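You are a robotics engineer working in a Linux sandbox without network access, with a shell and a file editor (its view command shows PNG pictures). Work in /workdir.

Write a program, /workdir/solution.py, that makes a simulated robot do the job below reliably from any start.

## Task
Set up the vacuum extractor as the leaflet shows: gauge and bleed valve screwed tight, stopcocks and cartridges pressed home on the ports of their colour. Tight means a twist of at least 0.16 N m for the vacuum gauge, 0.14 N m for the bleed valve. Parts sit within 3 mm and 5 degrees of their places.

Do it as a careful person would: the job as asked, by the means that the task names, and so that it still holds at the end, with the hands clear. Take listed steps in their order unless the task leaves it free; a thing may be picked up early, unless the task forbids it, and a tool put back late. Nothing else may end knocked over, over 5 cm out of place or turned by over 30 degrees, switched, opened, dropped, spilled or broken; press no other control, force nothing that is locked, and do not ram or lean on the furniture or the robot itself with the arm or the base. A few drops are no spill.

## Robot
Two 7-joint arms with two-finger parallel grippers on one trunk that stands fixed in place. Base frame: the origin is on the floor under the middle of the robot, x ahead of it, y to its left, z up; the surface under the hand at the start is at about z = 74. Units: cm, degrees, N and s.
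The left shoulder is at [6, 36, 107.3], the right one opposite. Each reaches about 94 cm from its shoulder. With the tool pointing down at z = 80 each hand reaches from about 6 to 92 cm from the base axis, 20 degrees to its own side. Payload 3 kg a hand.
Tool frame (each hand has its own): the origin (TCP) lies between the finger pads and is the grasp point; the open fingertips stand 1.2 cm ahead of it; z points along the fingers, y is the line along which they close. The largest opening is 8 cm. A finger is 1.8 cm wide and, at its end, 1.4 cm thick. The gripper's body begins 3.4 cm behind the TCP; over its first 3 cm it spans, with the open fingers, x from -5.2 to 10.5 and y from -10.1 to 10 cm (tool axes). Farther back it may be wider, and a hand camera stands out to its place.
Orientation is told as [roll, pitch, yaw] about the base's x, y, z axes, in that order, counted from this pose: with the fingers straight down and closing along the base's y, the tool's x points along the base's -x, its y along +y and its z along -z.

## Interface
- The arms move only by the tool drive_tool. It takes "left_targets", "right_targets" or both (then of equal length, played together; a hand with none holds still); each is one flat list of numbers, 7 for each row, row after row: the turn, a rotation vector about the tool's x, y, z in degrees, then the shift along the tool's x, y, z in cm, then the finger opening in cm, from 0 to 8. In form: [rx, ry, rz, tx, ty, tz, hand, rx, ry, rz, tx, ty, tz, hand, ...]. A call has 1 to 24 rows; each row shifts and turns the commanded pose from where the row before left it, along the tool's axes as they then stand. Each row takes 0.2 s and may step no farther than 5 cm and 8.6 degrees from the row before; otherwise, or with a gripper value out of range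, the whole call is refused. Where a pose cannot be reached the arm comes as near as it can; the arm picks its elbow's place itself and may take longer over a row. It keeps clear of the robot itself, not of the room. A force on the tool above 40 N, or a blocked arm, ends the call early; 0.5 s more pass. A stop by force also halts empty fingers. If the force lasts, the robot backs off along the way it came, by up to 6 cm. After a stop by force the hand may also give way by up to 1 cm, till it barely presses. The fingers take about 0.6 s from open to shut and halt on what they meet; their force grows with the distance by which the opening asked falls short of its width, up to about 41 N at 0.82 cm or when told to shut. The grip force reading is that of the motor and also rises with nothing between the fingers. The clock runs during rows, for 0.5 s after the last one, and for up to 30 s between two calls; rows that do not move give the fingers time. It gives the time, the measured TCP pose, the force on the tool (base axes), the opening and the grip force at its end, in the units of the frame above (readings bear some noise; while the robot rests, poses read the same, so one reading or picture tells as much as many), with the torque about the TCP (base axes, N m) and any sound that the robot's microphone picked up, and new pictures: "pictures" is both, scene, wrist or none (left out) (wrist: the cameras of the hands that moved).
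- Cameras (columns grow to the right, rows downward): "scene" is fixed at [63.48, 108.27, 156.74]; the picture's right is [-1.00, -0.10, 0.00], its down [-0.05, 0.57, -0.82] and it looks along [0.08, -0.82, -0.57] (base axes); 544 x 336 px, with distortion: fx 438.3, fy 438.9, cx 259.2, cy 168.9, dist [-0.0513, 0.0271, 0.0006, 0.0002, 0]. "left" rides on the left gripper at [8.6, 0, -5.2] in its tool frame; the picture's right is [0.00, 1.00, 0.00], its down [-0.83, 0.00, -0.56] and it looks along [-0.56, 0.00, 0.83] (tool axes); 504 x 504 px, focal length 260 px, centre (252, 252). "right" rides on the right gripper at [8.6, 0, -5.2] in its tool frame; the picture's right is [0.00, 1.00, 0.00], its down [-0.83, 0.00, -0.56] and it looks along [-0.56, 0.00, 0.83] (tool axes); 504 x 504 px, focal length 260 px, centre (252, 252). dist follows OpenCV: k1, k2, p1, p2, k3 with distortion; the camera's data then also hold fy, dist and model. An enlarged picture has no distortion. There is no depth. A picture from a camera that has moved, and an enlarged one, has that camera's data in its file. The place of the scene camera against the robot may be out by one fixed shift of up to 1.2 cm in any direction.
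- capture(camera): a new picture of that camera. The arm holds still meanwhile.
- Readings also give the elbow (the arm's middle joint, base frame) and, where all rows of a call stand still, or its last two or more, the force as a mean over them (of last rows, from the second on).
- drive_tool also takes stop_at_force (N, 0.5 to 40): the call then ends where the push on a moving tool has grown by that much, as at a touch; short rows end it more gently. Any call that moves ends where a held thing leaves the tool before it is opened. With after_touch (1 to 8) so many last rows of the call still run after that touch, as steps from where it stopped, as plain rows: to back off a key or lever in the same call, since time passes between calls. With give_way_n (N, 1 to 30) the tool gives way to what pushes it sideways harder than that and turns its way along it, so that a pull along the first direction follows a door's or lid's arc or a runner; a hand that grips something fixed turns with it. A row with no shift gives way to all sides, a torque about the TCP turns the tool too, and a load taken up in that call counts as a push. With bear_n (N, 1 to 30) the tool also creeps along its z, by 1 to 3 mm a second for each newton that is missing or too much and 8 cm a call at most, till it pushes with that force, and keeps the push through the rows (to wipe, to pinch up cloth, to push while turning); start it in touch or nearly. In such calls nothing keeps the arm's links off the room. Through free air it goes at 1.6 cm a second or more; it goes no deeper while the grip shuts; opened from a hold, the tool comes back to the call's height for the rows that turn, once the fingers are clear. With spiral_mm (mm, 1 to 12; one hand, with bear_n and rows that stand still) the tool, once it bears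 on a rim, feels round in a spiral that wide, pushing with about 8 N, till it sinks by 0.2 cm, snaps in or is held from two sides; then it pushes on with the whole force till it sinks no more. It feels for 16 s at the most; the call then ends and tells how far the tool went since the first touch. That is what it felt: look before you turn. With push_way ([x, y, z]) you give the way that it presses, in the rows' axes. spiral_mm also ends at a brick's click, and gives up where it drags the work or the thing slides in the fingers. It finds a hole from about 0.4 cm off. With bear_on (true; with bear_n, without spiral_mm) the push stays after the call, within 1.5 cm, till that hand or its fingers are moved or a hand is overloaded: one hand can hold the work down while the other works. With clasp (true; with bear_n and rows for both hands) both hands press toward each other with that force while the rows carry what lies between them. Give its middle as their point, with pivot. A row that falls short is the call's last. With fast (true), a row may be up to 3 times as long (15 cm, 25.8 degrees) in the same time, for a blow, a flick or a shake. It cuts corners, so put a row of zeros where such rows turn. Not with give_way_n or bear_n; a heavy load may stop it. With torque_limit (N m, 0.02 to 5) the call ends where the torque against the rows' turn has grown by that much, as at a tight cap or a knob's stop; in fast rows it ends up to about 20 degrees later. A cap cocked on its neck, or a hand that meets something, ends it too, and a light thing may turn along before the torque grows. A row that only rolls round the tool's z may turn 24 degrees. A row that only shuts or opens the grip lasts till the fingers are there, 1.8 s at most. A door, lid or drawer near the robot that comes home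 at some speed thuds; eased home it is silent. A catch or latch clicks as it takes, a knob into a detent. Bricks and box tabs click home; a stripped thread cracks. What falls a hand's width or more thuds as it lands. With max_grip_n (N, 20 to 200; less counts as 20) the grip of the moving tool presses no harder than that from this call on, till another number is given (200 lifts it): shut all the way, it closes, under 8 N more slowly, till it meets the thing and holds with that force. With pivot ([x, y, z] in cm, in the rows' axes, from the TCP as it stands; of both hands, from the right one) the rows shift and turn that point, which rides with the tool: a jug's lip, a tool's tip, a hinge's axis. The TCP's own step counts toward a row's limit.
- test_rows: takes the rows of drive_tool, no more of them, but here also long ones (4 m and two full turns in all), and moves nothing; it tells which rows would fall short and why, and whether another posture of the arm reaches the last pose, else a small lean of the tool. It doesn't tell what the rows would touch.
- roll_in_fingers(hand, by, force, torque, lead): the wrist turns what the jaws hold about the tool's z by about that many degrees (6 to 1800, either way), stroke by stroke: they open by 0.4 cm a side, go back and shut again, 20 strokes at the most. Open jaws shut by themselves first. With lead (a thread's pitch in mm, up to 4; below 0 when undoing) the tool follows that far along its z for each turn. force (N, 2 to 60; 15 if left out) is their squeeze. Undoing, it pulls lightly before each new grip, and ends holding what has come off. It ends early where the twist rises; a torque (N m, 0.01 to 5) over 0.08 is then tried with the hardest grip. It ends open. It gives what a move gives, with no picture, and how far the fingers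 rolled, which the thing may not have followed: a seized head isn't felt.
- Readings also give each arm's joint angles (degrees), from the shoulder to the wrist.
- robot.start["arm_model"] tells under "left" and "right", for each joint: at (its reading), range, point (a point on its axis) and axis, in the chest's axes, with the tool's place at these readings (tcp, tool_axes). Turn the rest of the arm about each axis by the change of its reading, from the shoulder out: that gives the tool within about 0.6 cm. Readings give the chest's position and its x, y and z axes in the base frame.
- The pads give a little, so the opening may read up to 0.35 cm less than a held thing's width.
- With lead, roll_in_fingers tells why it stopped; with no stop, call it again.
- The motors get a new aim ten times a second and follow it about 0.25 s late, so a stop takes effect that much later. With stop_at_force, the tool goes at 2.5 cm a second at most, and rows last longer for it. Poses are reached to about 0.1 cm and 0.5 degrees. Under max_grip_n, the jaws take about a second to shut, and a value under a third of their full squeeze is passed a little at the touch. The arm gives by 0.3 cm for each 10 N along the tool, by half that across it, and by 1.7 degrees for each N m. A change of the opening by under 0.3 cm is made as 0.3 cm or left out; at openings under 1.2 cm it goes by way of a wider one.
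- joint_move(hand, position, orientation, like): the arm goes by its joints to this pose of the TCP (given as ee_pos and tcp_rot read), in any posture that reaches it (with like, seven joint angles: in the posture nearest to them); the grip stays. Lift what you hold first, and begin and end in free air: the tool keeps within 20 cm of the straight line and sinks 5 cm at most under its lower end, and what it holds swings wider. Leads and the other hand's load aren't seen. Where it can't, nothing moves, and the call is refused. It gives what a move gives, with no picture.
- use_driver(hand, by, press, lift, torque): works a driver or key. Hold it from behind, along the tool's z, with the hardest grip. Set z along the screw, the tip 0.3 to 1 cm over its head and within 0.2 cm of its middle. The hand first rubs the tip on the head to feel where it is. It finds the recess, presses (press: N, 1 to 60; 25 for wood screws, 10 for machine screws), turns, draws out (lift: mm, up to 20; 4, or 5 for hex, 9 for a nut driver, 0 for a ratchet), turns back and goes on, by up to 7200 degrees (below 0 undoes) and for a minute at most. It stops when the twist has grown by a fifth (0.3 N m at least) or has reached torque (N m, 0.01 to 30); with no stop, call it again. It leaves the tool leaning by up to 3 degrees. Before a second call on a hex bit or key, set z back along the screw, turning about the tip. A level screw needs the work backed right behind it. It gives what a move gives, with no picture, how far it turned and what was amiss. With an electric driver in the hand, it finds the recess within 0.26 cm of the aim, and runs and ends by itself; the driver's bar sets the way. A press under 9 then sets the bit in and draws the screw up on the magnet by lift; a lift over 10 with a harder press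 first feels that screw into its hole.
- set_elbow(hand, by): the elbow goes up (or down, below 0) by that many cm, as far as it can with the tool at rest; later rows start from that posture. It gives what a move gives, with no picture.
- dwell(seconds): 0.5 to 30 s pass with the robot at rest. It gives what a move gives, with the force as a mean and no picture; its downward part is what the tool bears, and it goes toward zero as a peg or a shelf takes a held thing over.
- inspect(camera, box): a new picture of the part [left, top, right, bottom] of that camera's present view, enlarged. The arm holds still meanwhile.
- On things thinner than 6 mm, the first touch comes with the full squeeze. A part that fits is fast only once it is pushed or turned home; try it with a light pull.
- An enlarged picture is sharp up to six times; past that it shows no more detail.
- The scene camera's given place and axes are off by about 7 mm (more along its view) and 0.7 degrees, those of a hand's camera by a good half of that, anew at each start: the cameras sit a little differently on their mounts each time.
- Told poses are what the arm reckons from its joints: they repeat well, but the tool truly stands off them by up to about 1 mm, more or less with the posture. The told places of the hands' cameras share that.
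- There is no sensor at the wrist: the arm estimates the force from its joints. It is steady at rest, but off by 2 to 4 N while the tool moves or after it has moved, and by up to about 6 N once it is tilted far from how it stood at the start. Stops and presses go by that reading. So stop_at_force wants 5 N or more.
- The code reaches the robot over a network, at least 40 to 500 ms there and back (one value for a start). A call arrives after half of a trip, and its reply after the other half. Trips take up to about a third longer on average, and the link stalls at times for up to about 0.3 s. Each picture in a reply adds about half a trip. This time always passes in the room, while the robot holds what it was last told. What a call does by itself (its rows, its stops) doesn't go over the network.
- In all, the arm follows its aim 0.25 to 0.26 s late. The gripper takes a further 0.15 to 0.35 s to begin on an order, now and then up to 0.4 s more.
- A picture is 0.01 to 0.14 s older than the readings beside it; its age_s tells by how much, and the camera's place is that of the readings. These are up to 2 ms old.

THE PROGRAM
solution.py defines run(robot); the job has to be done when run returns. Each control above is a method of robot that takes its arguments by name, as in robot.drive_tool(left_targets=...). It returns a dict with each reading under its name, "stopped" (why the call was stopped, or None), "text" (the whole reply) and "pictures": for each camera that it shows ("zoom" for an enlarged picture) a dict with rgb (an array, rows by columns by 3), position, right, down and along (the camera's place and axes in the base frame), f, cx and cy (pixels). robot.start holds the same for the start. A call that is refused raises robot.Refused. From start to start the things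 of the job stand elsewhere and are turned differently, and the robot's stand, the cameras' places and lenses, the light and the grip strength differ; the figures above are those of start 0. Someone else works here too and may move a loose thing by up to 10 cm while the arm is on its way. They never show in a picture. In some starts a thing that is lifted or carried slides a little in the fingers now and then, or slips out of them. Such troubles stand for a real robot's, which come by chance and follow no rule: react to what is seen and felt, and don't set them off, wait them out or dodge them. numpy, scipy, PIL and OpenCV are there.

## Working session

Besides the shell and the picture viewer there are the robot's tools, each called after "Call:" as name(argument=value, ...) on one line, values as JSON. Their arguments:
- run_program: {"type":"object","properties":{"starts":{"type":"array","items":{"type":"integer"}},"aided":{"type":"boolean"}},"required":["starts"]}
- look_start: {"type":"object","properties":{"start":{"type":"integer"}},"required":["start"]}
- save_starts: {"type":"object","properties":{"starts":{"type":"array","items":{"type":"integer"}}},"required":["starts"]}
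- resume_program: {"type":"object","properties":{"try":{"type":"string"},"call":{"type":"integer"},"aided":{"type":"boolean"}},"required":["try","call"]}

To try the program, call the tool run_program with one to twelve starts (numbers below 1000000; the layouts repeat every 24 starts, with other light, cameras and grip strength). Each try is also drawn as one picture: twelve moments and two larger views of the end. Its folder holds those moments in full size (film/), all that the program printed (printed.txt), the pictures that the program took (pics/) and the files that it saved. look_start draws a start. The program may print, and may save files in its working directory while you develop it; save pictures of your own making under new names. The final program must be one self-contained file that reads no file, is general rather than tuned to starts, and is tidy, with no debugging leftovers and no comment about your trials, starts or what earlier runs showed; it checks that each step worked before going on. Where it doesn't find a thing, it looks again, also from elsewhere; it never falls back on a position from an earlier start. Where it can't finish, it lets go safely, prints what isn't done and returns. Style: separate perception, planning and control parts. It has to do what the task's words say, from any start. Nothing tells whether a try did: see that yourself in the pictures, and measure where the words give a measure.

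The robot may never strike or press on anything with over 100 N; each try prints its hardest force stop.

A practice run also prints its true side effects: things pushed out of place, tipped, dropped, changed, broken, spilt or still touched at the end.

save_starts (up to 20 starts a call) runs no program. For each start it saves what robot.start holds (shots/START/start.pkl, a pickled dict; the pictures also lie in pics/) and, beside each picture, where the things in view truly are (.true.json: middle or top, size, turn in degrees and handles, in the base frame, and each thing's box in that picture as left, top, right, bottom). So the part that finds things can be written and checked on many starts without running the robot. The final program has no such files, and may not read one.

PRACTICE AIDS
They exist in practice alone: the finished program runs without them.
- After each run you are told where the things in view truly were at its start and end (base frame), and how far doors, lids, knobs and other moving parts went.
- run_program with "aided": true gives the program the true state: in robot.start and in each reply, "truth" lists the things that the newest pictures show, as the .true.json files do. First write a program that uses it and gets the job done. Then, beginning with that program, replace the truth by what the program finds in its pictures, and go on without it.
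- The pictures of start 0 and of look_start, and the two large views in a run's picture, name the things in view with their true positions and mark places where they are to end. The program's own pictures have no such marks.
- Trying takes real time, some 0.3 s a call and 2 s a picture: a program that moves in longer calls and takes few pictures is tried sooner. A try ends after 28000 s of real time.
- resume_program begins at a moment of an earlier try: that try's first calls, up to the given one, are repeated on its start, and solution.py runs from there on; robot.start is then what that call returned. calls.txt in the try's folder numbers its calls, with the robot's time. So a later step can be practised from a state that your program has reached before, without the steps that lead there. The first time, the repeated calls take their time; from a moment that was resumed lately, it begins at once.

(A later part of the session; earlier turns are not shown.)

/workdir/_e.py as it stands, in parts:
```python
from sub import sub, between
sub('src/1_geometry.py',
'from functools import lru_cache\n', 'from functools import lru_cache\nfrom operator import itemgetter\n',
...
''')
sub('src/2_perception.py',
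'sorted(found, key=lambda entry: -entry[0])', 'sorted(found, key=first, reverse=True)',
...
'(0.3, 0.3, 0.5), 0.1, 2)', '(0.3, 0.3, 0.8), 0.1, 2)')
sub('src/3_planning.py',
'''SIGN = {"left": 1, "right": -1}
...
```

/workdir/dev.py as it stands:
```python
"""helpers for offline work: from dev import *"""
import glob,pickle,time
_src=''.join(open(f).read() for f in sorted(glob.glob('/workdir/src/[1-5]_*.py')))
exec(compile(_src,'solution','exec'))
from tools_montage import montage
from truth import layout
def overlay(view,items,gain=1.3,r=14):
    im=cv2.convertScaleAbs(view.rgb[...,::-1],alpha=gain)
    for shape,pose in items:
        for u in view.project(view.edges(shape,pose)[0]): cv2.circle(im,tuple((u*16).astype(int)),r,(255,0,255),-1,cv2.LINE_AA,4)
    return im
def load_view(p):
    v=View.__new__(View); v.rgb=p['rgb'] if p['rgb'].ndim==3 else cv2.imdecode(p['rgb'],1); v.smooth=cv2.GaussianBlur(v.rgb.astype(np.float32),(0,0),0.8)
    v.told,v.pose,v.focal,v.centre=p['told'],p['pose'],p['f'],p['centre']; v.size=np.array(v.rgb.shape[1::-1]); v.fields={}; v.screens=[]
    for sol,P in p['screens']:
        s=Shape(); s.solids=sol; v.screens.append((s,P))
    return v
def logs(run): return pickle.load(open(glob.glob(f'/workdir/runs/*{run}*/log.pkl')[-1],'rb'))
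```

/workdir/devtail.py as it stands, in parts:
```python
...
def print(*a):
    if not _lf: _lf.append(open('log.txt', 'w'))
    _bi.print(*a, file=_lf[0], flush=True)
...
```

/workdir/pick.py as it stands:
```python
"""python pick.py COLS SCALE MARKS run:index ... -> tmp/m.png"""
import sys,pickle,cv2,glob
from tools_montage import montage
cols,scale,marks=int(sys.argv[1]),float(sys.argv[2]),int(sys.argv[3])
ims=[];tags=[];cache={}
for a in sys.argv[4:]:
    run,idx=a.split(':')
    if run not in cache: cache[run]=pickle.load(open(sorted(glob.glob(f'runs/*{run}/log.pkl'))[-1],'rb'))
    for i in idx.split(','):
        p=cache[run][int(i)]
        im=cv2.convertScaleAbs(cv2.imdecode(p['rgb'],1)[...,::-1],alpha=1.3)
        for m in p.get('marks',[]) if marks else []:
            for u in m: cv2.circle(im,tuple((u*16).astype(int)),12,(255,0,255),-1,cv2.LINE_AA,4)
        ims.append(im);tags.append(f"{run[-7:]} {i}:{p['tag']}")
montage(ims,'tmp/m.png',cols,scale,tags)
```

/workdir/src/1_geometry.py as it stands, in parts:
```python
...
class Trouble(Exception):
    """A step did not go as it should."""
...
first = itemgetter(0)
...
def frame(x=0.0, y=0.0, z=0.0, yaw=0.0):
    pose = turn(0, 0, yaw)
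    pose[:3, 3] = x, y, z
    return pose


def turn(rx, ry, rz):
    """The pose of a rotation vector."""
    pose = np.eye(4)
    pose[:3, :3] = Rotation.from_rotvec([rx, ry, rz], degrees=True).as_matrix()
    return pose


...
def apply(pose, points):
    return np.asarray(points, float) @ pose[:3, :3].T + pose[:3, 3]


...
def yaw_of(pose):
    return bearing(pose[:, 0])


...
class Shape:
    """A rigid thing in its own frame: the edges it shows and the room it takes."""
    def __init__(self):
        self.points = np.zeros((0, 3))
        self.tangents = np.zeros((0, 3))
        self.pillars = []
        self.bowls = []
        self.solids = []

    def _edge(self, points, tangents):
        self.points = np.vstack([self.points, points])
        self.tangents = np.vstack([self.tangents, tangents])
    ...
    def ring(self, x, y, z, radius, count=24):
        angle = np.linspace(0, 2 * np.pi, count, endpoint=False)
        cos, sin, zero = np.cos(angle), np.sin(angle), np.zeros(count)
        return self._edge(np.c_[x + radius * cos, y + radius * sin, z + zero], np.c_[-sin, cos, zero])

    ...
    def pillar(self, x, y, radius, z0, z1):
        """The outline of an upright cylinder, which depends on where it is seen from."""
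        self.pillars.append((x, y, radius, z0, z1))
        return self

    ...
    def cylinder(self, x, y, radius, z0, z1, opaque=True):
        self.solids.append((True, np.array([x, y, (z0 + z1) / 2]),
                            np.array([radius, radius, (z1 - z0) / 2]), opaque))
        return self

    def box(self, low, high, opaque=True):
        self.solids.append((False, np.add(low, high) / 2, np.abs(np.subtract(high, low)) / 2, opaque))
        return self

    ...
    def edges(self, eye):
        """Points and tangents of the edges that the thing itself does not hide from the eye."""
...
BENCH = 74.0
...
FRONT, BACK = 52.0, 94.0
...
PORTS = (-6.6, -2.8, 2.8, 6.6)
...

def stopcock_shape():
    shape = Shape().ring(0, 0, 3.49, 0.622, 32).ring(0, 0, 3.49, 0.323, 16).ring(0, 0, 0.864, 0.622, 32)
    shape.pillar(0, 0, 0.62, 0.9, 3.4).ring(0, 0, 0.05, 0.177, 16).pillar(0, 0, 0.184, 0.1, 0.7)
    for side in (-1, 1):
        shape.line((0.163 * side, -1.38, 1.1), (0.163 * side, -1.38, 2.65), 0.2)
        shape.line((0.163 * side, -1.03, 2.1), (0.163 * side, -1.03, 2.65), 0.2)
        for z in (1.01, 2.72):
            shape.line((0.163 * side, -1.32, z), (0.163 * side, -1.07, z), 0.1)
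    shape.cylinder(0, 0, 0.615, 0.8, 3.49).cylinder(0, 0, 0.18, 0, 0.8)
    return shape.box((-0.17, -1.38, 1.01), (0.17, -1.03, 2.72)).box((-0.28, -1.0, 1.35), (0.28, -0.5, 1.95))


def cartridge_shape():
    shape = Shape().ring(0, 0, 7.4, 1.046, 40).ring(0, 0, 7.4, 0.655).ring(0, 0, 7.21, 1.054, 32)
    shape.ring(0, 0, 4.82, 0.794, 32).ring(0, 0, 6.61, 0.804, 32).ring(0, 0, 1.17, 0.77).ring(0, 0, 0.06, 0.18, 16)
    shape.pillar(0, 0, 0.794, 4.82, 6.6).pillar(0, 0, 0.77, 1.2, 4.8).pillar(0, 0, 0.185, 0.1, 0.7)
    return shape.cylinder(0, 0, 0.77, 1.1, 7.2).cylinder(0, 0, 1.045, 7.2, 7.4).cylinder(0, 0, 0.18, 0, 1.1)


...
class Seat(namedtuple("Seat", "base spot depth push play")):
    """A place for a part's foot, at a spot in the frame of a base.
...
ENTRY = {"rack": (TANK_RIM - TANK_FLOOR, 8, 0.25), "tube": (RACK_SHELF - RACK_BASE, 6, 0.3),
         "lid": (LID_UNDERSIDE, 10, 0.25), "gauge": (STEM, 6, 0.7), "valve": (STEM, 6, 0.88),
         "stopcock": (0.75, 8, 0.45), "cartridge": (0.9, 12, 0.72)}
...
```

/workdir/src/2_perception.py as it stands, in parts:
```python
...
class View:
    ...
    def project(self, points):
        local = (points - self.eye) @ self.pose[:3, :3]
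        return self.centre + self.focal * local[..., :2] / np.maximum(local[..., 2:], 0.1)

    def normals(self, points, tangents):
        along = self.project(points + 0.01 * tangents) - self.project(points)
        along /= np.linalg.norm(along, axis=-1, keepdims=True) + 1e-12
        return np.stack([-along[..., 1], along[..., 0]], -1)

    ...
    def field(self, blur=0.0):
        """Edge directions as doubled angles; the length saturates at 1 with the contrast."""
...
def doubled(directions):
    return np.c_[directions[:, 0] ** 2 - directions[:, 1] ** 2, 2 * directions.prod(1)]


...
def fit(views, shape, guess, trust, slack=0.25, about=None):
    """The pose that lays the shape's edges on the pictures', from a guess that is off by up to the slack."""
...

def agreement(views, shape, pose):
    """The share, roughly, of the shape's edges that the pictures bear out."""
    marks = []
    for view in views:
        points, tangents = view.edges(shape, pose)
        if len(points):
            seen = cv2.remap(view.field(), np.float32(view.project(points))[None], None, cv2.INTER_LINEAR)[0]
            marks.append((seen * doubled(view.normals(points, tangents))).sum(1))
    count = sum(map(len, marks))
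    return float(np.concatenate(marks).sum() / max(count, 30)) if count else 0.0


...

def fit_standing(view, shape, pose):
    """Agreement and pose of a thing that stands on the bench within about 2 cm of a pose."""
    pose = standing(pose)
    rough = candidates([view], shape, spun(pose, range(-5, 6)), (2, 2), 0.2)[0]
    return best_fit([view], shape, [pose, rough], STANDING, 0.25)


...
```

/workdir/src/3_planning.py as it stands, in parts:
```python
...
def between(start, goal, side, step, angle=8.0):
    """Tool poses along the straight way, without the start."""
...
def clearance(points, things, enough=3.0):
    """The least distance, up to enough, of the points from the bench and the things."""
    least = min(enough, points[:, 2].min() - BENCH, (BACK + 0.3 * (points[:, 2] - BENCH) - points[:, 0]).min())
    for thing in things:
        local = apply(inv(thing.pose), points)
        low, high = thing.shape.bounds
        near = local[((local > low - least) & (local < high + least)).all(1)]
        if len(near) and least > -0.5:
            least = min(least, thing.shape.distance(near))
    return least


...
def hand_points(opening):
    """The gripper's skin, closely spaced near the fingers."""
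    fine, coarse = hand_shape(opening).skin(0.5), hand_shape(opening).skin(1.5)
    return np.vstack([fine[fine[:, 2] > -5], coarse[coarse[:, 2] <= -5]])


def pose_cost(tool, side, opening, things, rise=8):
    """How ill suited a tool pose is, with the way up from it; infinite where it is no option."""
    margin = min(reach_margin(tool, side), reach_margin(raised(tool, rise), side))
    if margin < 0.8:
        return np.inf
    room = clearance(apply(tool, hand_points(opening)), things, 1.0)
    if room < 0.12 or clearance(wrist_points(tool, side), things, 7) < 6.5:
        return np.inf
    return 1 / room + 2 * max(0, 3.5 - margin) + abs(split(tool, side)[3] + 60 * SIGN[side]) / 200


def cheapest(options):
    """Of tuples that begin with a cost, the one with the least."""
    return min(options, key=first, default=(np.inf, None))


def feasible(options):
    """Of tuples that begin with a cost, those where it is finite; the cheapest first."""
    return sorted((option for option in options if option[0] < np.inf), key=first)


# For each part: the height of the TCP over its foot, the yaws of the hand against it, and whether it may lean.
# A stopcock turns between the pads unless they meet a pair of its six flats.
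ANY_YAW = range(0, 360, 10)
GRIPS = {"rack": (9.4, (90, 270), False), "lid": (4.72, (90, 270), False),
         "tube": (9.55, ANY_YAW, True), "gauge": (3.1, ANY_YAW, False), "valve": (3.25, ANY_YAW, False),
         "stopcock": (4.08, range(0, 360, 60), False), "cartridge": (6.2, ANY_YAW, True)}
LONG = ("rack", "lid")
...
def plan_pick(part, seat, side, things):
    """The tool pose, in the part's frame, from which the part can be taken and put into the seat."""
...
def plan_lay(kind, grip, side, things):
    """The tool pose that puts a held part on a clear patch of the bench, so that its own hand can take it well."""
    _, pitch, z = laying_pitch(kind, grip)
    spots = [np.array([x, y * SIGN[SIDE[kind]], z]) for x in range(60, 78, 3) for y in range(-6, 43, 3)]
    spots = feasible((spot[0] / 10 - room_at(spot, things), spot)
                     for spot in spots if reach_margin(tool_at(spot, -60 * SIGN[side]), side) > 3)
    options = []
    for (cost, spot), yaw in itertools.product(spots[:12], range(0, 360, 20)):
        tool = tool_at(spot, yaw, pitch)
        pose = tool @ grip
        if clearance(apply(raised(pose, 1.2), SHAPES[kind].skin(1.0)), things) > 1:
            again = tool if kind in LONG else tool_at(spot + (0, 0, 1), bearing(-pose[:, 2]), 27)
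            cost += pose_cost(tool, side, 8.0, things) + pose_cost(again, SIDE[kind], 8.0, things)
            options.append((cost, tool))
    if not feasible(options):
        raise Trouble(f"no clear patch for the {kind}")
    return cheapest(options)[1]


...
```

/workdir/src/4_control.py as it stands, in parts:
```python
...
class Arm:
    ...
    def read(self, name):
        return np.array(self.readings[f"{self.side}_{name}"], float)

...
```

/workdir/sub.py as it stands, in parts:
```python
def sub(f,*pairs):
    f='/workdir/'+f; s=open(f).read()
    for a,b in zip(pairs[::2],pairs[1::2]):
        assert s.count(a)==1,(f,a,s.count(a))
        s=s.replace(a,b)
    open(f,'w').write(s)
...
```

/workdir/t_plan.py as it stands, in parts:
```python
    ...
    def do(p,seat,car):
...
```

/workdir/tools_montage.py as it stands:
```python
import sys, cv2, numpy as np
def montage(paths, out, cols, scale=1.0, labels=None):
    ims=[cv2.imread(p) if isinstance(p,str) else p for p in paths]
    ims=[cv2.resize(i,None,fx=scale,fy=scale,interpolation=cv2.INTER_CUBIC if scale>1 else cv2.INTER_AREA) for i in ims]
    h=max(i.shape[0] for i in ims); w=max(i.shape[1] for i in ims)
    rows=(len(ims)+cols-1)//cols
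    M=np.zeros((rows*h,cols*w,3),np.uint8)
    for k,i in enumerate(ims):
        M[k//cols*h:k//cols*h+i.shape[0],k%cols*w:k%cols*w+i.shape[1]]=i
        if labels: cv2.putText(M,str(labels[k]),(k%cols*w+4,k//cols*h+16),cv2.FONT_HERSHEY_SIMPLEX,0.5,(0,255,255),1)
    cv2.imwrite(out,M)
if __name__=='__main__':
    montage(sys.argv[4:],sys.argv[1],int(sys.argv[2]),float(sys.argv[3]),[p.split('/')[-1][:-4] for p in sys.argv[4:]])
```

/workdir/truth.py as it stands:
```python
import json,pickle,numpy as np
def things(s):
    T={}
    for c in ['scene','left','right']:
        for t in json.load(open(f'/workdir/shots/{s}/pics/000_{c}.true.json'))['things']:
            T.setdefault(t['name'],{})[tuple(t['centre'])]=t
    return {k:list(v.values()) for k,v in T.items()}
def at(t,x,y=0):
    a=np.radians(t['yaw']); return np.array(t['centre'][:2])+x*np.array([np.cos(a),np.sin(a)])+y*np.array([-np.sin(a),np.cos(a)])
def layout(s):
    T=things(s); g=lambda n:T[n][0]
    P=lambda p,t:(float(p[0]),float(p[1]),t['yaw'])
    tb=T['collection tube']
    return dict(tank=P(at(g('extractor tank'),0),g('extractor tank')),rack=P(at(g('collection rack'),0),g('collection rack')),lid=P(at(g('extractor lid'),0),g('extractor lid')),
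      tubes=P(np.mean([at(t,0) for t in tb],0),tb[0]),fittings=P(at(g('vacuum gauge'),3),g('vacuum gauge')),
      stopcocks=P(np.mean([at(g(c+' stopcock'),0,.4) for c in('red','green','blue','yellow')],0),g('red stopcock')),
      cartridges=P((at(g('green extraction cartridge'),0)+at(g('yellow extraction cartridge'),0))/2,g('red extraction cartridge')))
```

```bash
cd /workdir && head -12 runs/023_start64/log.txt | cut -c1-160; grep "cartridge holder" runs/023_start64/log.txt | cut -c1-160; python - <<'EOF'
from dev import *
L=logs('023_start64'); 
print(layout(64))
EOF
python pick.py 2 1.2 1 023_start64:2,83
```

```text
  [0] search 0.89 (62.84 -28.42 74.25 | yaw -76.50 tilt 0.01) next 0.52
  [1] search 0.62 (74.71 -15.61 74.23 | yaw -100.50 tilt 0.02) next 0.46
  [2] search 0.67 (88.43 -21.76 74.16 | yaw -57.11 tilt 0.05) next 0.49
  [3] search 0.56 (74.34 -15.12 74.12 | yaw -100.58 tilt 0.02) next 0.43
  [4] search 0.66 (87.99 -21.34 74.18 | yaw -57.06 tilt 0.03) next 0.49
  calib [-0.02 -0.58  0.38] [ 0.27 -0.42 -0.29] (62.21 -28.78 74.00 | yaw -76.41 tilt 0.07) [0.89, 0.9, 0.89, 0.89, 0.89]
  [5] locate lid 0.90 (62.23 -28.79 73.96 | yaw -76.45 tilt 0.01) change [ 0.01  0.02 -0.04] rot [-0.02 -0.06 -0.04] 
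  [6] search 0.69 (73.89 10.00 74.03 | yaw -88.30 tilt 0.05) next 0.29
  [7] search 0.87 (59.42 34.15 74.18 | yaw -93.48 tilt 0.09) next 0.47
  [8] search 0.63 (84.29 27.16 74.10 | yaw -87.92 tilt 0.02) next 0.44
  [9] search 0.60 (70.53 33.47 74.04 | yaw -106.92 tilt 0.00) next 0.38
  calib [ 0.1  -0.36  0.15] [ 0.35 -0.2  -0.16] (58.88 34.02 74.00 | yaw -93.42 tilt 0.03) [0.9, 0.91, 0.89, 0.88, 0.88]
  [83] locate cartridge holder 0.60 (85.05 -18.29 74.01 | yaw -56.61 tilt 0.02) change [-0.02 -0.05  0.02] rot [ 0.01 -0.01  0.16] 
  [84] locate cartridge holder 0.55 (85.06 -18.30 74.00 | yaw -56.66 tilt 0.03) change [ 0.01  0.01 -0.01] rot [ 0.01  0.01 -0.05] 
  [85] locate cartridge holder 0.59 (85.06 -18.26 73.99 | yaw -56.57 tilt 0.02) change [-0.03  0.02 -0.01] rot [-0.01 -0.01  0.09] 
  [86] locate cartridge holder 0.61 (85.05 -18.28 74.00 | yaw -56.64 tilt 0.02) change [ 0.01 -0.02  0.01] rot [ 0.   -0.   -0.06] 
<run_path>.Trouble: the colours in the cartridge holder are not clearTraceback (most recent call last):
  File "<stdin>", line 3, in <module>
  File "/workdir/truth.py", line 11, in layout
    T=things(s); g=lambda n:T[n][0]
  File "/workdir/truth.py", line 5, in things
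    for t in json.load(open(f'/workdir/shots/{s}/pics/000_{c}.true.json'))['things']:
                       ~~~~^^^^^^^^^^^^^^^^^^^^^^^^^^^^^^^^^^^^^^^^^^^^^^
FileNotFoundError: [Errno 2] No such file or directory: '/workdir/shots/64/pics/000_scene.true.json'
```

View /workdir/tmp/m.png

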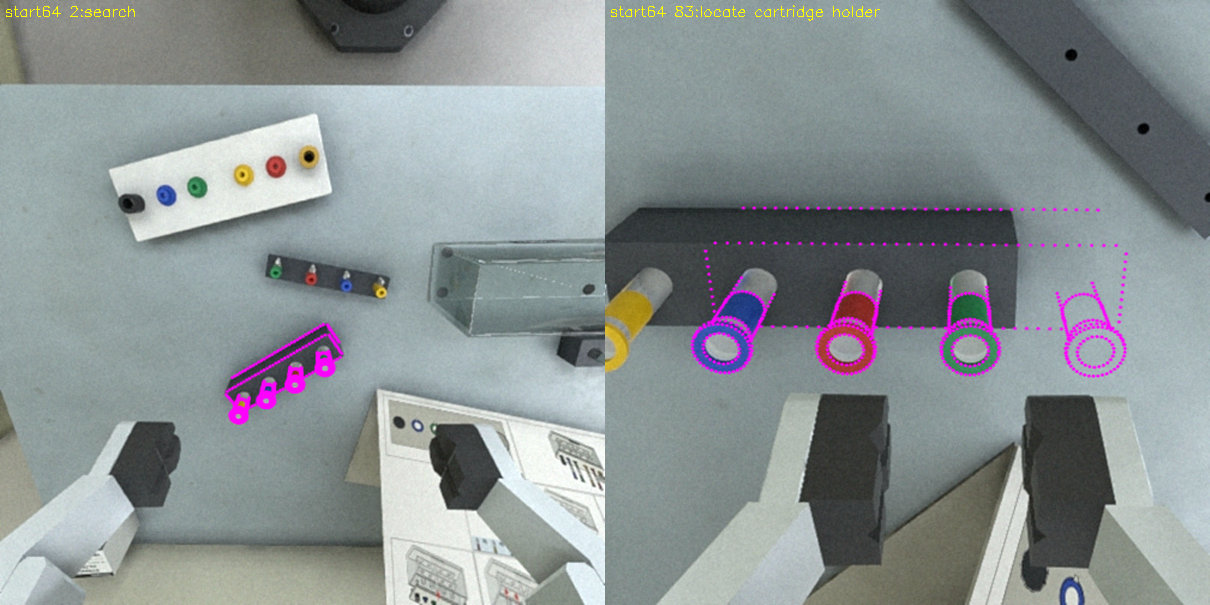

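```bash
cd /workdir && awk '/== blue stopcock/,0' runs/023_start55/log.txt | grep -vE "locate|!short" | cut -c1-200 | head -90
```

```text
== blue stopcock call 242 t 633 real 812 cpu 61
  [76] measure blue stopcock 0.87 (72.72 -19.15 74.65 | yaw -64.50 tilt 0.12) change [ 0.   -0.02  0.01] rot [ 0.11  0.03 -0.57] blue
    grasp blue stopcock o 1.02 call 249
    drive {}  call 251 t 647.7 [72.47, -17.32, 91.28] [-0.2, -0.4, 114.6] F [-1.1, -1.5, -1.2] Tz 0.03 o 0.0 26.9 row 5 (right hand): the held thing left the tool 
the blue stopcock slipped in the fingers
== find blue stopcock call 255 t 655 real 830 cpu 61
  lost at (72.49 -17.25 87.19 | yaw -65.00 tilt 0.12)
  [78] perched blue stopcock 0.06 (72.66 -19.19 74.62 | yaw -63.94 tilt 0.24) off [-0.04 -0.07  0.  ]
  [81] perched blue stopcock 0.06 (70.67 -14.75 75.31 | yaw -150.86 tilt 0.26) off [-0.06  0.31  0.69]
  [84] perched blue stopcock 0.07 (74.60 -23.21 74.64 | yaw -63.92 tilt 0.36) off [-0.09 -0.06  0.01]
  [87] perched blue stopcock 0.09 (76.59 -26.84 73.88 | yaw 116.22 tilt 0.70) off [-0.07  0.37 -0.75]
  [89] telltales blue stopcock [[65.0, -18.0, 75.0], [70.2, -0.8, 88.3]]
  [90] settle blue stopcock True (66.02 -19.94 74.61 | dir 117 tilt 90.8) [(0.59, 91, np.float64(-0.05)), (0.57, 90, np.float64(-0.04)), (0.53, 90, np.float64(-0.79))]
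  FOUND blue stopcock on None mid [ 65.2 -18.4  74.6] (66.02 -19.94 74.61 | dir 117 tilt 90.8) truth [([64.9, -18.6, 74.5], -153.0, 90)]
  rescue right lean [  0.   0.   0. 117.] hold [ 0.82 -0.15  2.59] axis in tool [-1.    0.    0.01] 2.75 cpu 0
  [92] measure blue stopcock 0.65 (65.99 -19.88 74.63 | yaw -154.94 tilt 90.67) change [-0.01 -0.07  0.02] rot [-0.1  -0.03  0.15] blue
    grasp blue stopcock o 1.88 call 304
  [93] measure_held blue stopcock 0.64 (65.96 -19.93 78.69 | yaw -152.91 tilt 90.14) change [ 0.08  0.02 -0.13] rot [ 2.16 -0.54 -0.26] 
    drive {}  call 307 t 807.9 [63.92, -18.09, 85.03] [86.9, -89.8, 48.4] F [-1.5, -0.6, -0.7] Tz -0.16 o 1.88 35.1 row 18 (right hand): the force on the tool passed its limit at 46 N (the readings ar
the right hand met something on its way
    drive {}  call 309 t 811.7 [63.87, -18.07, 85.03] [25.9, -89.7, 109.3] F [-0.1, -2.9, -1.1] Tz -0.3 o 1.88 35.7 row 8 (right hand): the force on the tool passed its limit at 49 N (the readings are
the right hand met something on its way
    drive {}  call 311 t 815.7 [64.27, -17.92, 84.56] [10.4, -86.4, 123.3] F [-2.3, 2.4, 1.7] Tz -0.01 o 1.88 35.3 row 8 (right hand): the force on the tool passed its limit at 83 N (the readings are 
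the right hand met something on its way
    drive {}  call 313 t 819.6 [63.9, -18.16, 85.03] [88.6, -89.6, 46.6] F [-0.9, -1.9, -2.1] Tz -0.14 o 1.88 35.1 row 8 (right hand): the force on the tool passed its limit at 47 N (the readings are 
the right hand met something on its way
  lay right [ 60.  -30.   75.3] [  0.   0.   0. 120.] (61.61 -32.13 74.70 | dir 120 tilt 90.2) cpu 2
    drive {'stop_at_force': 6}  call 317 t 832.3 [60.05, -29.88, 75.35] [-0.4, -0.5, 120.0] F [-0.6, 1.6, -0.1] Tz 0.0 o 1.88 35.0 row 7 (right hand): touch 
== find blue stopcock call 319 t 836 real 1038 cpu 111
  lost at (61.66 -32.00 74.71 | yaw -148.98 tilt 89.74)
  [94] telltales blue stopcock [[60.8, -30.2, 75.0]]
  [95] settle blue stopcock True (61.75 -32.01 74.60 | dir 120 tilt 90.4) [(0.54, 90, np.float64(-0.36)), (0.54, 90, np.float64(-0.36)), (0.5, 92, np.float64(-0.05))]
  FOUND blue stopcock on None mid [ 60.9 -30.5  74.6] (61.75 -32.01 74.60 | dir 120 tilt 90.4) truth [([60.5, -30.7, 74.5], -150.0, 90)]
  rescue right lean [-23. -14.  -0. -60.] hold [0.82 0.6  2.68] axis in tool [ 0.89  0.   -0.45] 2.0 cpu 1
  [97] measure blue stopcock 0.72 (61.68 -31.91 74.59 | yaw -149.84 tilt 90.33) change [ 0.01 -0.12 -0.01] rot [-0.06 -0.01  0.14] blue
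    drive {'stop_at_force': 7}  call 335 t 885.1 [60.35, -29.56, 75.88] [0.1, -26.9, -59.2] F [-2.2, 0.7, -0.1] Tz 0.03 o 1.97 0.1 row 3 (right hand): touch 
the fingers met the blue stopcock too early
== find blue stopcock call 336 t 886 real 1089 cpu 133
  lost at (61.68 -31.91 74.59 | yaw -149.84 tilt 90.33)
  [98] telltales blue stopcock [[60.8, -30.2, 75.0]]
  [99] settle blue stopcock True (61.82 -31.95 74.52 | dir 122 tilt 90.3) [(0.61, 90, np.float64(-0.11)), (0.6, 90, np.float64(-0.11)), (0.6, 90, np.float64(-0.11))]
  FOUND blue stopcock on None mid [ 60.9 -30.5  74.5] (61.82 -31.95 74.52 | dir 122 tilt 90.3) truth [([60.5, -30.7, 74.5], -149.0, 90)]
  rescue right lean [  0.   0.   0. 122.] hold [ 0.88 -0.13  2.6 ] axis in tool [-1.  0.  0.] 2.75 cpu 0
  [101] measure blue stopcock 0.65 (61.75 -31.91 74.55 | yaw -148.87 tilt 90.11) change [ 0.04 -0.07  0.02] rot [-0.15 -0.03 -0.14] blue
    grasp blue stopcock o 1.9 call 353
  [102] measure_held blue stopcock 0.58 (61.76 -31.94 78.64 | yaw -147.11 tilt 89.99) change [ 0.07 -0.03 -0.14] rot [-16.02  -0.15  -0.24] 
    drive {}  call 356 t 960.3 [71.09, -15.33, 86.09] [4.0, -87.7, 112.6] F [-1.3, -0.2, 1.5] Tz -0.1 o 1.9 35.1 row 22 (right hand): the force on the tool passed its limit at 68 N (the readings are f
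the right hand met something on its way
    drive {}  call 358 t 964.3 [70.68, -15.91, 86.48] [159.0, -89.2, -42.3] F [-2.1, -1.4, 1.6] Tz -0.22 o 1.9 35.0 row 9 (right hand): the force on the tool passed its limit at 40 N (the readings are
the right hand met something on its way
    drive {}  call 360 t 968.4 [70.72, -15.78, 86.39] [130.7, -89.6, -13.5] F [-3.5, -0.4, 2.5] Tz -0.23 o 1.9 35.4 row 9 (right hand): the force on the tool passed its limit at 40 N (the readings are
the right hand met something on its way
    drive {}  call 362 t 972.5 [70.72, -15.87, 86.41] [136.9, -89.7, -19.5] F [-4.2, -0.3, 4.5] Tz -0.38 o 1.9 34.5 row 9 (right hand): the force on the tool passed its limit at 40 N (the readings are
the right hand met something on its way
  lay right [ 60.  -30.   75.3] [  1.   0.   0. 120.] (61.66 -32.14 74.67 | dir 120 tilt 89.6) cpu 2
    drive {'stop_at_force': 6}  call 366 t 985.3 [59.94, -29.94, 75.3] [0.2, -1.4, 120.2] F [-1.8, -0.1, -1.6] Tz 0.03 o 1.9 35.1 row 7 (right hand): touch 
== find blue stopcock call 368 t 989 real 1210 cpu 174
  lost at (61.60 -32.07 74.61 | yaw -102.53 tilt 89.19)
  [103] telltales blue stopcock [[60.2, -30.2, 75.0]]
  [104] settle blue stopcock True (61.50 -32.09 74.67 | dir 120 tilt 91.6) [(0.54, 92, np.float64(-0.37)), (0.54, 91, np.float64(-0.37)), (0.53, 91, np.float64(-0.78))]
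  FOUND blue stopcock on None mid [ 60.6 -30.6  74.6] (61.50 -32.09 74.67 | dir 120 tilt 91.6) truth [([60.3, -30.8, 74.5], -150.0, 90)]
  rescue right lean [-23. -14.  -0. -60.] hold [0.8  0.6  2.66] axis in tool [ 0.9   0.   -0.43] 2.0 cpu 1
  [106] measure blue stopcock 0.63 (61.43 -32.00 74.66 | yaw -151.73 tilt 91.57) change [ 0.01 -0.11 -0.01] rot [-0.01 -0.01  0.11] blue
    drive {'stop_at_force': 7}  call 384 t 1035.9 [60.08, -29.61, 75.85] [-0.1, -27.0, -59.5] F [-1.3, 1.9, -1.0] Tz -0.02 o 2.0 0.1 row 3 (right hand): touch 
the fingers met the blue stopcock too early
== find blue stopcock call 385 t 1037 real 1255 cpu 196
  lost at (61.43 -32.00 74.66 | yaw -151.73 tilt 91.57)
  [107] telltales blue stopcock [[60.5, -30.2, 75.0]]
  [108] settle blue stopcock True (61.54 -32.07 74.58 | dir 121 tilt 91.4) [(0.59, 91, np.float64(-0.12)), (0.59, 91, np.float64(-0.12)), (0.56, 92, np.float64(-0.86))]
  FOUND blue stopcock on None mid [ 60.6 -30.6  74.5] (61.54 -32.07 74.58 | dir 121 tilt 91.4) truth [([60.3, -30.8, 74.5], -149.0, 90)]
  rescue right lean [  0.   0.   0. 121.] hold [ 0.88 -0.12  2.58] axis in tool [-1.    0.    0.02] 2.75 cpu 1
  [110] measure blue stopcock 0.50 (61.49 -32.04 74.59 | yaw -153.36 tilt 91.39) change [ 0.03 -0.05  0.01] rot [-0.04 -0.03  0.04] blue
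    grasp blue stopcock o 1.9 call 402
  [111] measure_held blue stopcock 0.59 (61.49 -32.21 78.66 | yaw -149.93 tilt 90.31) change [ 0.1  -0.01 -0.08] rot [-2.16 -1.07 -0.08] 
    drive {}  call 405 t 1105.1 [65.31, -17.66, 85.09] [152.5, -89.6, -21.3] F [-0.4, -1.9, 0.5] Tz -0.06 o 1.9 34.9 row 23 (right hand): the force on the tool passed its limit at 44 N (the readings a
the right hand met something on its way
    drive {}  call 407 t 1109.1 [65.2, -17.74, 85.07] [166.6, -89.1, -35.3] F [-3.3, 0.1, 0.1] Tz -0.24 o 1.9 35.8 row 8 (right hand): the force on the tool passed its limit at 40 N (the readings are 
the right hand met something on its way
    drive {}  call 409 t 1113.0 [65.35, -17.7, 85.17] [165.6, -89.3, -34.4] F [-1.5, -1.4, 1.1] Tz -0.19 o 1.9 35.1 row 8 (right hand): the force on the tool passed its limit at 40 N (the readings are
the right hand met something on its way
    drive {}  call 411 t 1117.0 [65.25, -17.71, 85.09] [166.1, -89.1, -34.8] F [-2.3, -1.7, -1.2] Tz -0.33 o 1.9 34.4 row 8 (right hand): the force on the tool passed its limit at 42 N (the readings a
the right hand met something on its way
  lay right [ 60.  -30.   75.4] [  1.   0.   0. 120.] (61.65 -32.14 74.64 | dir 120 tilt 89.7) cpu 2
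    drive {'stop_at_force': 6}  call 415 t 1130.2 [60.06, -29.99, 75.33] [-0.2, -1.3, 119.9] F [-2.1, 0.3, -0.3] Tz 0.01 o 1.9 35.1 row 7 (right hand): touch 
== find blue stopcock call 417 t 1134 real 1364 cpu 232
  lost at (61.70 -32.13 74.60 | yaw -147.82 tilt 89.41)
  [112] telltales blue stopcock [[60.5, -30.2, 75.0]]
  [113] settle blue stopcock True (61.66 -32.14 74.48 | dir 120 tilt 90.2) [(0.57, 90, np.float64(-0.5)), (0.57, 90, np.float64(-0.5)), (0.56, 90, np.float64(-0.92))]
  FOUND blue stopcock on None mid [ 60.8 -30.6  74.5] (61.66 -32.14 74.48 | dir 120 tilt 90.2) truth [([60.4, -30.9, 74.5], -150.0, 90)]
  rescue right lean [  0.   0.   0. 120.] hold [ 0.59 -0.7   2.6 ] axis in tool [-1.  0.  0.] 2.75 cpu 0
```

```bash
cd /workdir && cp -r src tmp/src_023 && python - <<'EOF'
from sub import *
# stopcock model
between('src/1_geometry.py','def stopcock_shape():','def cartridge_shape','''def stopcock_shape():
    shape = Shape().ring(0, 0, 3.49, 0.622, 32).ring(0, 0, 3.49, 0.323, 16).ring(0, 0, 0.864, 0.622, 32)
    shape.pillar(0, 0, 0.62, 0.9, 3.4).ring(0, 0, 0.05, 0.177, 16).pillar(0, 0, 0.184, 0.1, 0.7)
    shape.cylinder(0, 0, 0.615, 0.8, 3.49).cylinder(0, 0, 0.18, 0, 0.8)
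    shape.pillar(0, -1.2, 0.215, 1.07, 2.69).ring(0, -1.2, 2.69, 0.215, 16).ring(0, -1.2, 1.07, 0.215, 16)
    shape.has_lever = True
    return shape.cylinder(0, -1.2, 0.215, 1.07, 2.69).box((-0.28, -1.0, 1.4), (0.28, -0.5, 1.95))


''')
sub('src/1_geometry.py','''        self.solids = []

    def _edge''','''        self.solids = []
        self.has_lever = False

    def _edge''')
between('src/2_perception.py','def agreement(','def fit_standing','''def edge_marks(views, shape, pose):
    """For each edge point of the shape that shows, how well its picture bears it out: 1 at best."""
    marks = [np.zeros(0)]
    for view in views:
        points, tangents = view.edges(shape, pose)
        if len(points):
            seen = cv2.remap(view.field(), np.float32(view.project(points))[None], None, cv2.INTER_LINEAR)[0]
            marks.append((seen * doubled(view.normals(points, tangents))).sum(1))
    return np.concatenate(marks)


def agreement(views, shape, pose):
    """The share, roughly, of the shape's edges that the pictures bear out."""
    marks = edge_marks(views, shape, pose)
    return float(marks.sum() / max(len(marks), 30))


def lever_spin(views, shape, pose):
    """The angle by which the pictures clearly show a part's lever to be turned from the pose."""
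    return max(range(0, 360, 4), key=lambda spin: 2.5 * (spin == 0)
               + (edge_marks(views, shape, pose @ turn(0, 0, spin)) - 0.3).sum())


def standing(pose):
    return frame(*pose[:2, 3], BENCH, yaw_of(pose))


def best_fit(views, shape, guesses, trust, slack, about=None):
    """The agreement and the pose of the best fit; the first guess has the benefit of the doubt."""
    poses = [fit(views, shape, guess, trust, slack, about) for guess in guesses]
    marks = [agreement(views, shape, pose) for pose in poses]
    pose = poses[np.argmax(np.add(marks, 0.05 * (np.arange(len(marks)) == 0)))]
    if shape.has_lever and (spin := lever_spin(views, shape, pose)):
        pose = fit(views, shape, pose @ turn(0, 0, spin), trust, slack / 3, about)
    return agreement(views, shape, pose), pose


''')
sub('src/3_planning.py','''def cheapest(options):
    """Of tuples that begin with a cost, the one with the least."""
    return min(options, key=first, default=(np.inf, None))


def feasible(options):
    """Of tuples that begin with a cost, those where it is finite; the cheapest first."""
    return sorted((option for option in options if option[0] < np.inf), key=first)
''','''def feasible(options):
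    """Of tuples that begin with a cost, those where it is finite; the cheapest first."""
    return sorted((option for option in options if option[0] < np.inf), key=first)


def cheapest(options):
    """Of tuples that begin with a cost, the feasible one with the least; else an infinite cost and None."""
    return next(iter(feasible(options)), (np.inf, None))
''',
'''    least = min(enough, points[:, 2].min() - BENCH, (BACK + 0.3 * (points[:, 2] - BENCH) - points[:, 0]).min())
''','''    least = min(enough, points[:, 2].min() - BENCH)
''',
'''    room = clearance(apply(tool, hand_points(opening)), things, 1.0)
''','''    hand = apply(tool, hand_points(opening))
    room = min(clearance(hand, things, 1.0), (BACK + 0.3 * (hand[:, 2] - BENCH) - hand[:, 0]).min())
''',
'''    if not feasible(options):
        raise Trouble(f"no clear patch for the {kind}")
    return cheapest(options)[1]
''','''    tool = cheapest(options)[1]
    if tool is None:
        raise Trouble(f"no clear patch for the {kind}")
    return tool
''',
'"cartridge": (6.2, ANY_YAW, True)','"cartridge": (5.8, ANY_YAW, True)',
'"stopcock": (4.08,','"stopcock": (4.12,')
EOF
cat t_plan.py; cat truth.py
```

```text
from dev import *
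import sys
from multiprocessing import Pool
names=dict(rack='rack',lid='lid',tubes='tube holder',fittings='fitting holder',stopcocks='stopcock holder',cartridges='cartridge holder',tank='tank')
def one(s):
    B={names[k]:Thing(names[k],frame(v[0],v[1],74,v[2])) for k,v in layout(s).items()}
    for n,st in STOCK.items():
        for k,a in st: Thing(k,B[n].pose@frame(*a),B[n])
    roots=list(B.values()); tank=B['tank']; rack,lid=B['rack'],B['lid']
    allt=lambda p:[t for r in roots if r.carrier is None for t in r.family if t not in p.family]
    out=[]; t0=time.time()
    def draw():
        P=plan_tank(tank,allt(tank)); m=min(reach_margin(tool_at(apply(P,(x,0,22)),-60*SIGN[side]),side) for side,x in(("right",PORTS[0]),("left",BOSSES["valve"])))
        out.append('T(%.0f %.0f %.0f d%.0f m%.1f)'%(P[0,3],P[1,3],yaw_of(P),apart(P,tank.pose)[0],m)); tank.pose=P
    def do(p,seat,car):
        side=SIDE[p.kind]; seat=Seat(car,seat,*ENTRY[p.kind])
        try:
            h=plan_pick(p,seat,side,allt(p)); c,tl=plan_place(p.kind,inv(h),seat,side,allt(p))
            cl=min(clearance(apply(p.pose@h,hand_shape(WIDTH[p.kind]+.9).skin()),allt(p)),clearance(apply(tl,hand_shape(WIDTH[p.kind]+.7).skin()),allt(p)))
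            l=np.linalg.norm(split(p.pose@h,side)[:3]); m=min(reach_margin(p.pose@h,side),reach_margin(raised(tl,8),side))
            out.append(p.kind[0]+('%d'%(yaw_of(h@FINGERS_DOWN).__round__()) if p.kind=='stopcock' else '')+('/%.0f'%l if l>1 else '')+('(m%.1f)'%m if m<2 else '')+('(c%.2f)'%cl if cl<.3 else ''))
        except Trouble: out.append(p.kind+' FAIL')
        p.put(seat.pose,car)
    draw(); do(rack,frame(0,0,1),tank)
    for p,x in zip(sorted(B['tube holder'].load,key=lambda t:-reach_margin(tool_at(t.pose[:3,3]),'left')),sorted(PORTS,key=abs)): do(p,frame(x,0,.4),rack)
    draw(); do(lid,frame(0,0,9.3),tank)
    for p in list(B['fitting holder'].load): do(p,frame(BOSSES[p.kind],0,4.15),lid)
    L=list(B['stopcock holder'].load)
    for i,x in zip((1,3,0,2),PORTS): do(L[i],frame(x,0,3.65),lid)
    L=list(B['cartridge holder'].load)
    for i,x in zip((2,0,3,1),PORTS): do(L[i],frame(x,0,6.25),lid)
    return '%d %s %.0fs'%(s,' '.join(out),time.time()-t0)
with Pool(2) as P: print('\n'.join(P.map(one,range(24))))
import json,pickle,numpy as np
def things(s):
    T={}
    for c in ['scene','left','right']:
        for t in json.load(open(f'/workdir/shots/{s}/pics/000_{c}.true.json'))['things']:
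            T.setdefault(t['name'],{})[tuple(t['centre'])]=t
    return {k:list(v.values()) for k,v in T.items()}
def at(t,x,y=0):
    a=np.radians(t['yaw']); return np.array(t['centre'][:2])+x*np.array([np.cos(a),np.sin(a)])+y*np.array([-np.sin(a),np.cos(a)])
def layout(s):
    T=things(s); g=lambda n:T[n][0]
    P=lambda p,t:(float(p[0]),float(p[1]),t['yaw'])
    tb=T['collection tube']
    return dict(tank=P(at(g('extractor tank'),0),g('extractor tank')),rack=P(at(g('collection rack'),0),g('collection rack')),lid=P(at(g('extractor lid'),0),g('extractor lid')),
      tubes=P(np.mean([at(t,0) for t in tb],0),tb[0]),fittings=P(at(g('vacuum gauge'),3),g('vacuum gauge')),
      stopcocks=P(np.mean([at(g(c+' stopcock'),0,.4) for c in('red','green','blue','yellow')],0),g('red stopcock')),
      cartridges=P((at(g('green extraction cartridge'),0)+at(g('yellow extraction cartridge'),0))/2,g('red extraction cartridge')))
```

```bash
cd /workdir && export OMP_NUM_THREADS=1 && python - <<'EOF'
s=open('t_plan.py').read()
s=s.replace("""    for i,x in zip((1,3,0,2),PORTS): do(L[i],frame(x,0,3.65),lid)
""","""    for i,x in zip((1,3,0,2),PORTS):
        p=L[i]; P0=p.pose; bad=0
        for a in range(0,360,50):
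            p.pose=P0@turn(0,0,a)
            try: plan_pick(p,Seat(lid,frame(x,0,3.65),*ENTRY['stopcock']),'right',allt(p))
            except Trouble: bad+=1
        p.pose=P0; out.append('[%d]'%bad)
        do(L[i],frame(x,0,3.65),lid)
""")
open('t_plan2.py','w').write(s)
EOF
time python t_plan2.py
```

```text
0 T(69 2 -90 d2 m2.9) r t t t t/10 T(69 2 -90 d0 m2.9) l g v [2] s180(c0.28) [0] s180 [0] s-120 [1] s180(c0.28) c/10 c/10 c/10 c/10 10s
1 T(79 7 -98 d0 m-9.0) r t t/10 t/10 t/20 T(60 8 -80 d19 m6.9) l g v [2] s180 [0] s60 [1] s180 [2] s180(c0.28) c/10 c/10 c/10 c/10 22s
2 T(64 4 -110 d12 m4.1) r t t t t T(64 4 -110 d0 m4.1) l g v [2] s180(c0.28) [0] s180 [0] s120 [2] s180(c0.28) c/20 c/10 c/20 c/10 12s
3 T(65 10 -70 d10 m3.0) r t t t/10 t/10 T(65 10 -70 d0 m3.0) l g v [2] s180(c0.28) [0] s120 [1] s180 [2] s180(c0.28) c/10 c/10 c c 13s
4 T(68 3 -80 d10 m3.0) r t t t t T(68 3 -80 d0 m3.0) l g v [2] s180(c0.28) [0] s180 [0] s180(c0.28) [1] s180 c/10 c c/10 c 14s
5 T(66 4 -110 d10 m2.5) r t t t t T(65 4 -110 d1 m3.3) l g v [2] s180(c0.28) [0] s120 [0] s120 [2] s180(c0.28) c/10 c/20 c/10 c/20 12s
6 T(68 5 -80 d8 m2.9) r t/10 t/10 t/10 t/10 T(68 5 -80 d0 m2.9) l g v [1] s180(c0.28) [0] s180 [0] s120 [1] s180(c0.28) c/10 c/30 c/10 c/20 11s
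7 T(68 6 -70 d2 m3.3) r t/10 t/10 t/10 t/10 T(68 6 -70 d0 m3.3) l g v [2] s180(c0.28) [0] s60 [0] s120 [2] s180(c0.28) c/10 c/10 c c 13s
8 T(69 2 -90 d8 m2.9) r t t t t/10 T(69 2 -90 d0 m2.9) l g v [1] s180(c0.28) [0] s120 [0] s60 [1] s180(c0.28) c/10 c c/10 c 13s
9 T(68 5 -80 d5 m2.9) r t t t t T(68 5 -80 d0 m2.9) l g v [2] s180(c0.28) [0] s180 [1] s180(c0.28) [2] s180 c/10 c c c 13s
10 T(67 8 -70 d11 m2.8) r t t t t/10 T(67 8 -70 d0 m2.8) l g v [2] s180 [0] s120 [1] s120 [2] s180(c0.28) c/10 c/10 c/20 c/10 12s
11 T(68 5 -70 d12 m2.9) r t t t t T(68 5 -70 d0 m2.9) l g v [2] s180 [0] s180 [2] s180 [2] s180 c/10 c/20 c c/10 12s
12 T(67 2 -110 d13 m2.9) r t/10 t/10 t/10 t/20 T(67 2 -110 d0 m2.9) l g v [4] s180 [0] s180 [1] s180(c0.28) [2] s180 c/10 c c/10 c 14s
13 T(75 2 -90 d2 m-2.1) r t t t/10 t/10 T(58 13 -90 d20 m3.9) l g v [2] s180 [0] s120 [0] s120 [1] s180(c0.28) c c/20 c c/10 18s
14 T(63 5 -110 d15 m4.3) r t/10 t/10 t/10 t/10 T(63 5 -110 d0 m4.3) l g v [4] s180 [0] s180 [2] s180 [2] s180 c c c c 15s
15 T(68 2 -100 d4 m2.8) r t t t/10 t/10 T(68 2 -100 d0 m2.8) l g v [1] s180(c0.28) [0] s120 [0] s180 [1] s180(c0.28) c/10 c/30(m1.0) c/10 c/20 13s
16 T(66 9 -70 d7 m2.9) r t t t/10 t/10 T(66 9 -70 d0 m2.9) l g v [2] s180(c0.28) [0] s180 [1] s180 [2] s180 c/30 c/10 c/30 c/20 13s
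17 T(67 5 -70 d8 m3.7) r t t t t T(67 5 -70 d0 m3.7) l g v [4] s180(c0.28) [0] s120 [2] s180 [2] s180(c0.28) c c c c 13s
18 T(68 3 -80 d9 m3.0) r t t t/10 t/10 T(68 3 -80 d0 m3.0) l g v [2] s180 [0] s120 [1] s120 [2] s180 c/20 c/20(m1.6) c/10 c/20 13s
19 T(68 5 -80 d4 m2.9) r t t t t T(68 5 -80 d0 m2.9) l g v [2] s180(c0.28) [0] s180 [1] s60 [2] s180(c0.28) c/10 c/10 c/10 c/10 14s
20 T(68 5 -80 d10 m2.9) r t/10 t/10 t/10 t/20 T(68 5 -80 d0 m2.9) l g v [2] s180(c0.28) [0] s120 [0] s60 [1] s180(c0.28) c/10 c c c 16s
21 T(64 6 -110 d8 m2.9) r t t t/10 t/20 T(64 6 -110 d0 m2.9) l g v [4] s180 [0] s180 [1] s180 [2] s180 c/10 c/30(m1.8)(c0.24) c c/20 13s
22 T(68 5 -70 d8 m2.9) r t t t t/10 T(68 5 -70 d0 m2.9) l g v [2] s180 [0] s120 [0] s120 [2] s180(c0.28) c/20 c/20(m1.5) c/10 c/20 14s
23 T(68 5 -70 d11 m2.9) r t t t t/10 T(68 5 -70 d0 m2.9) l g v [1] s180 [0] s120 [1] s180 [1] s180(c0.28) c/10 c/30 c/10 c/20 14s
real	2m45.877s
user	5m19.363s
sys	0m0.266s
```

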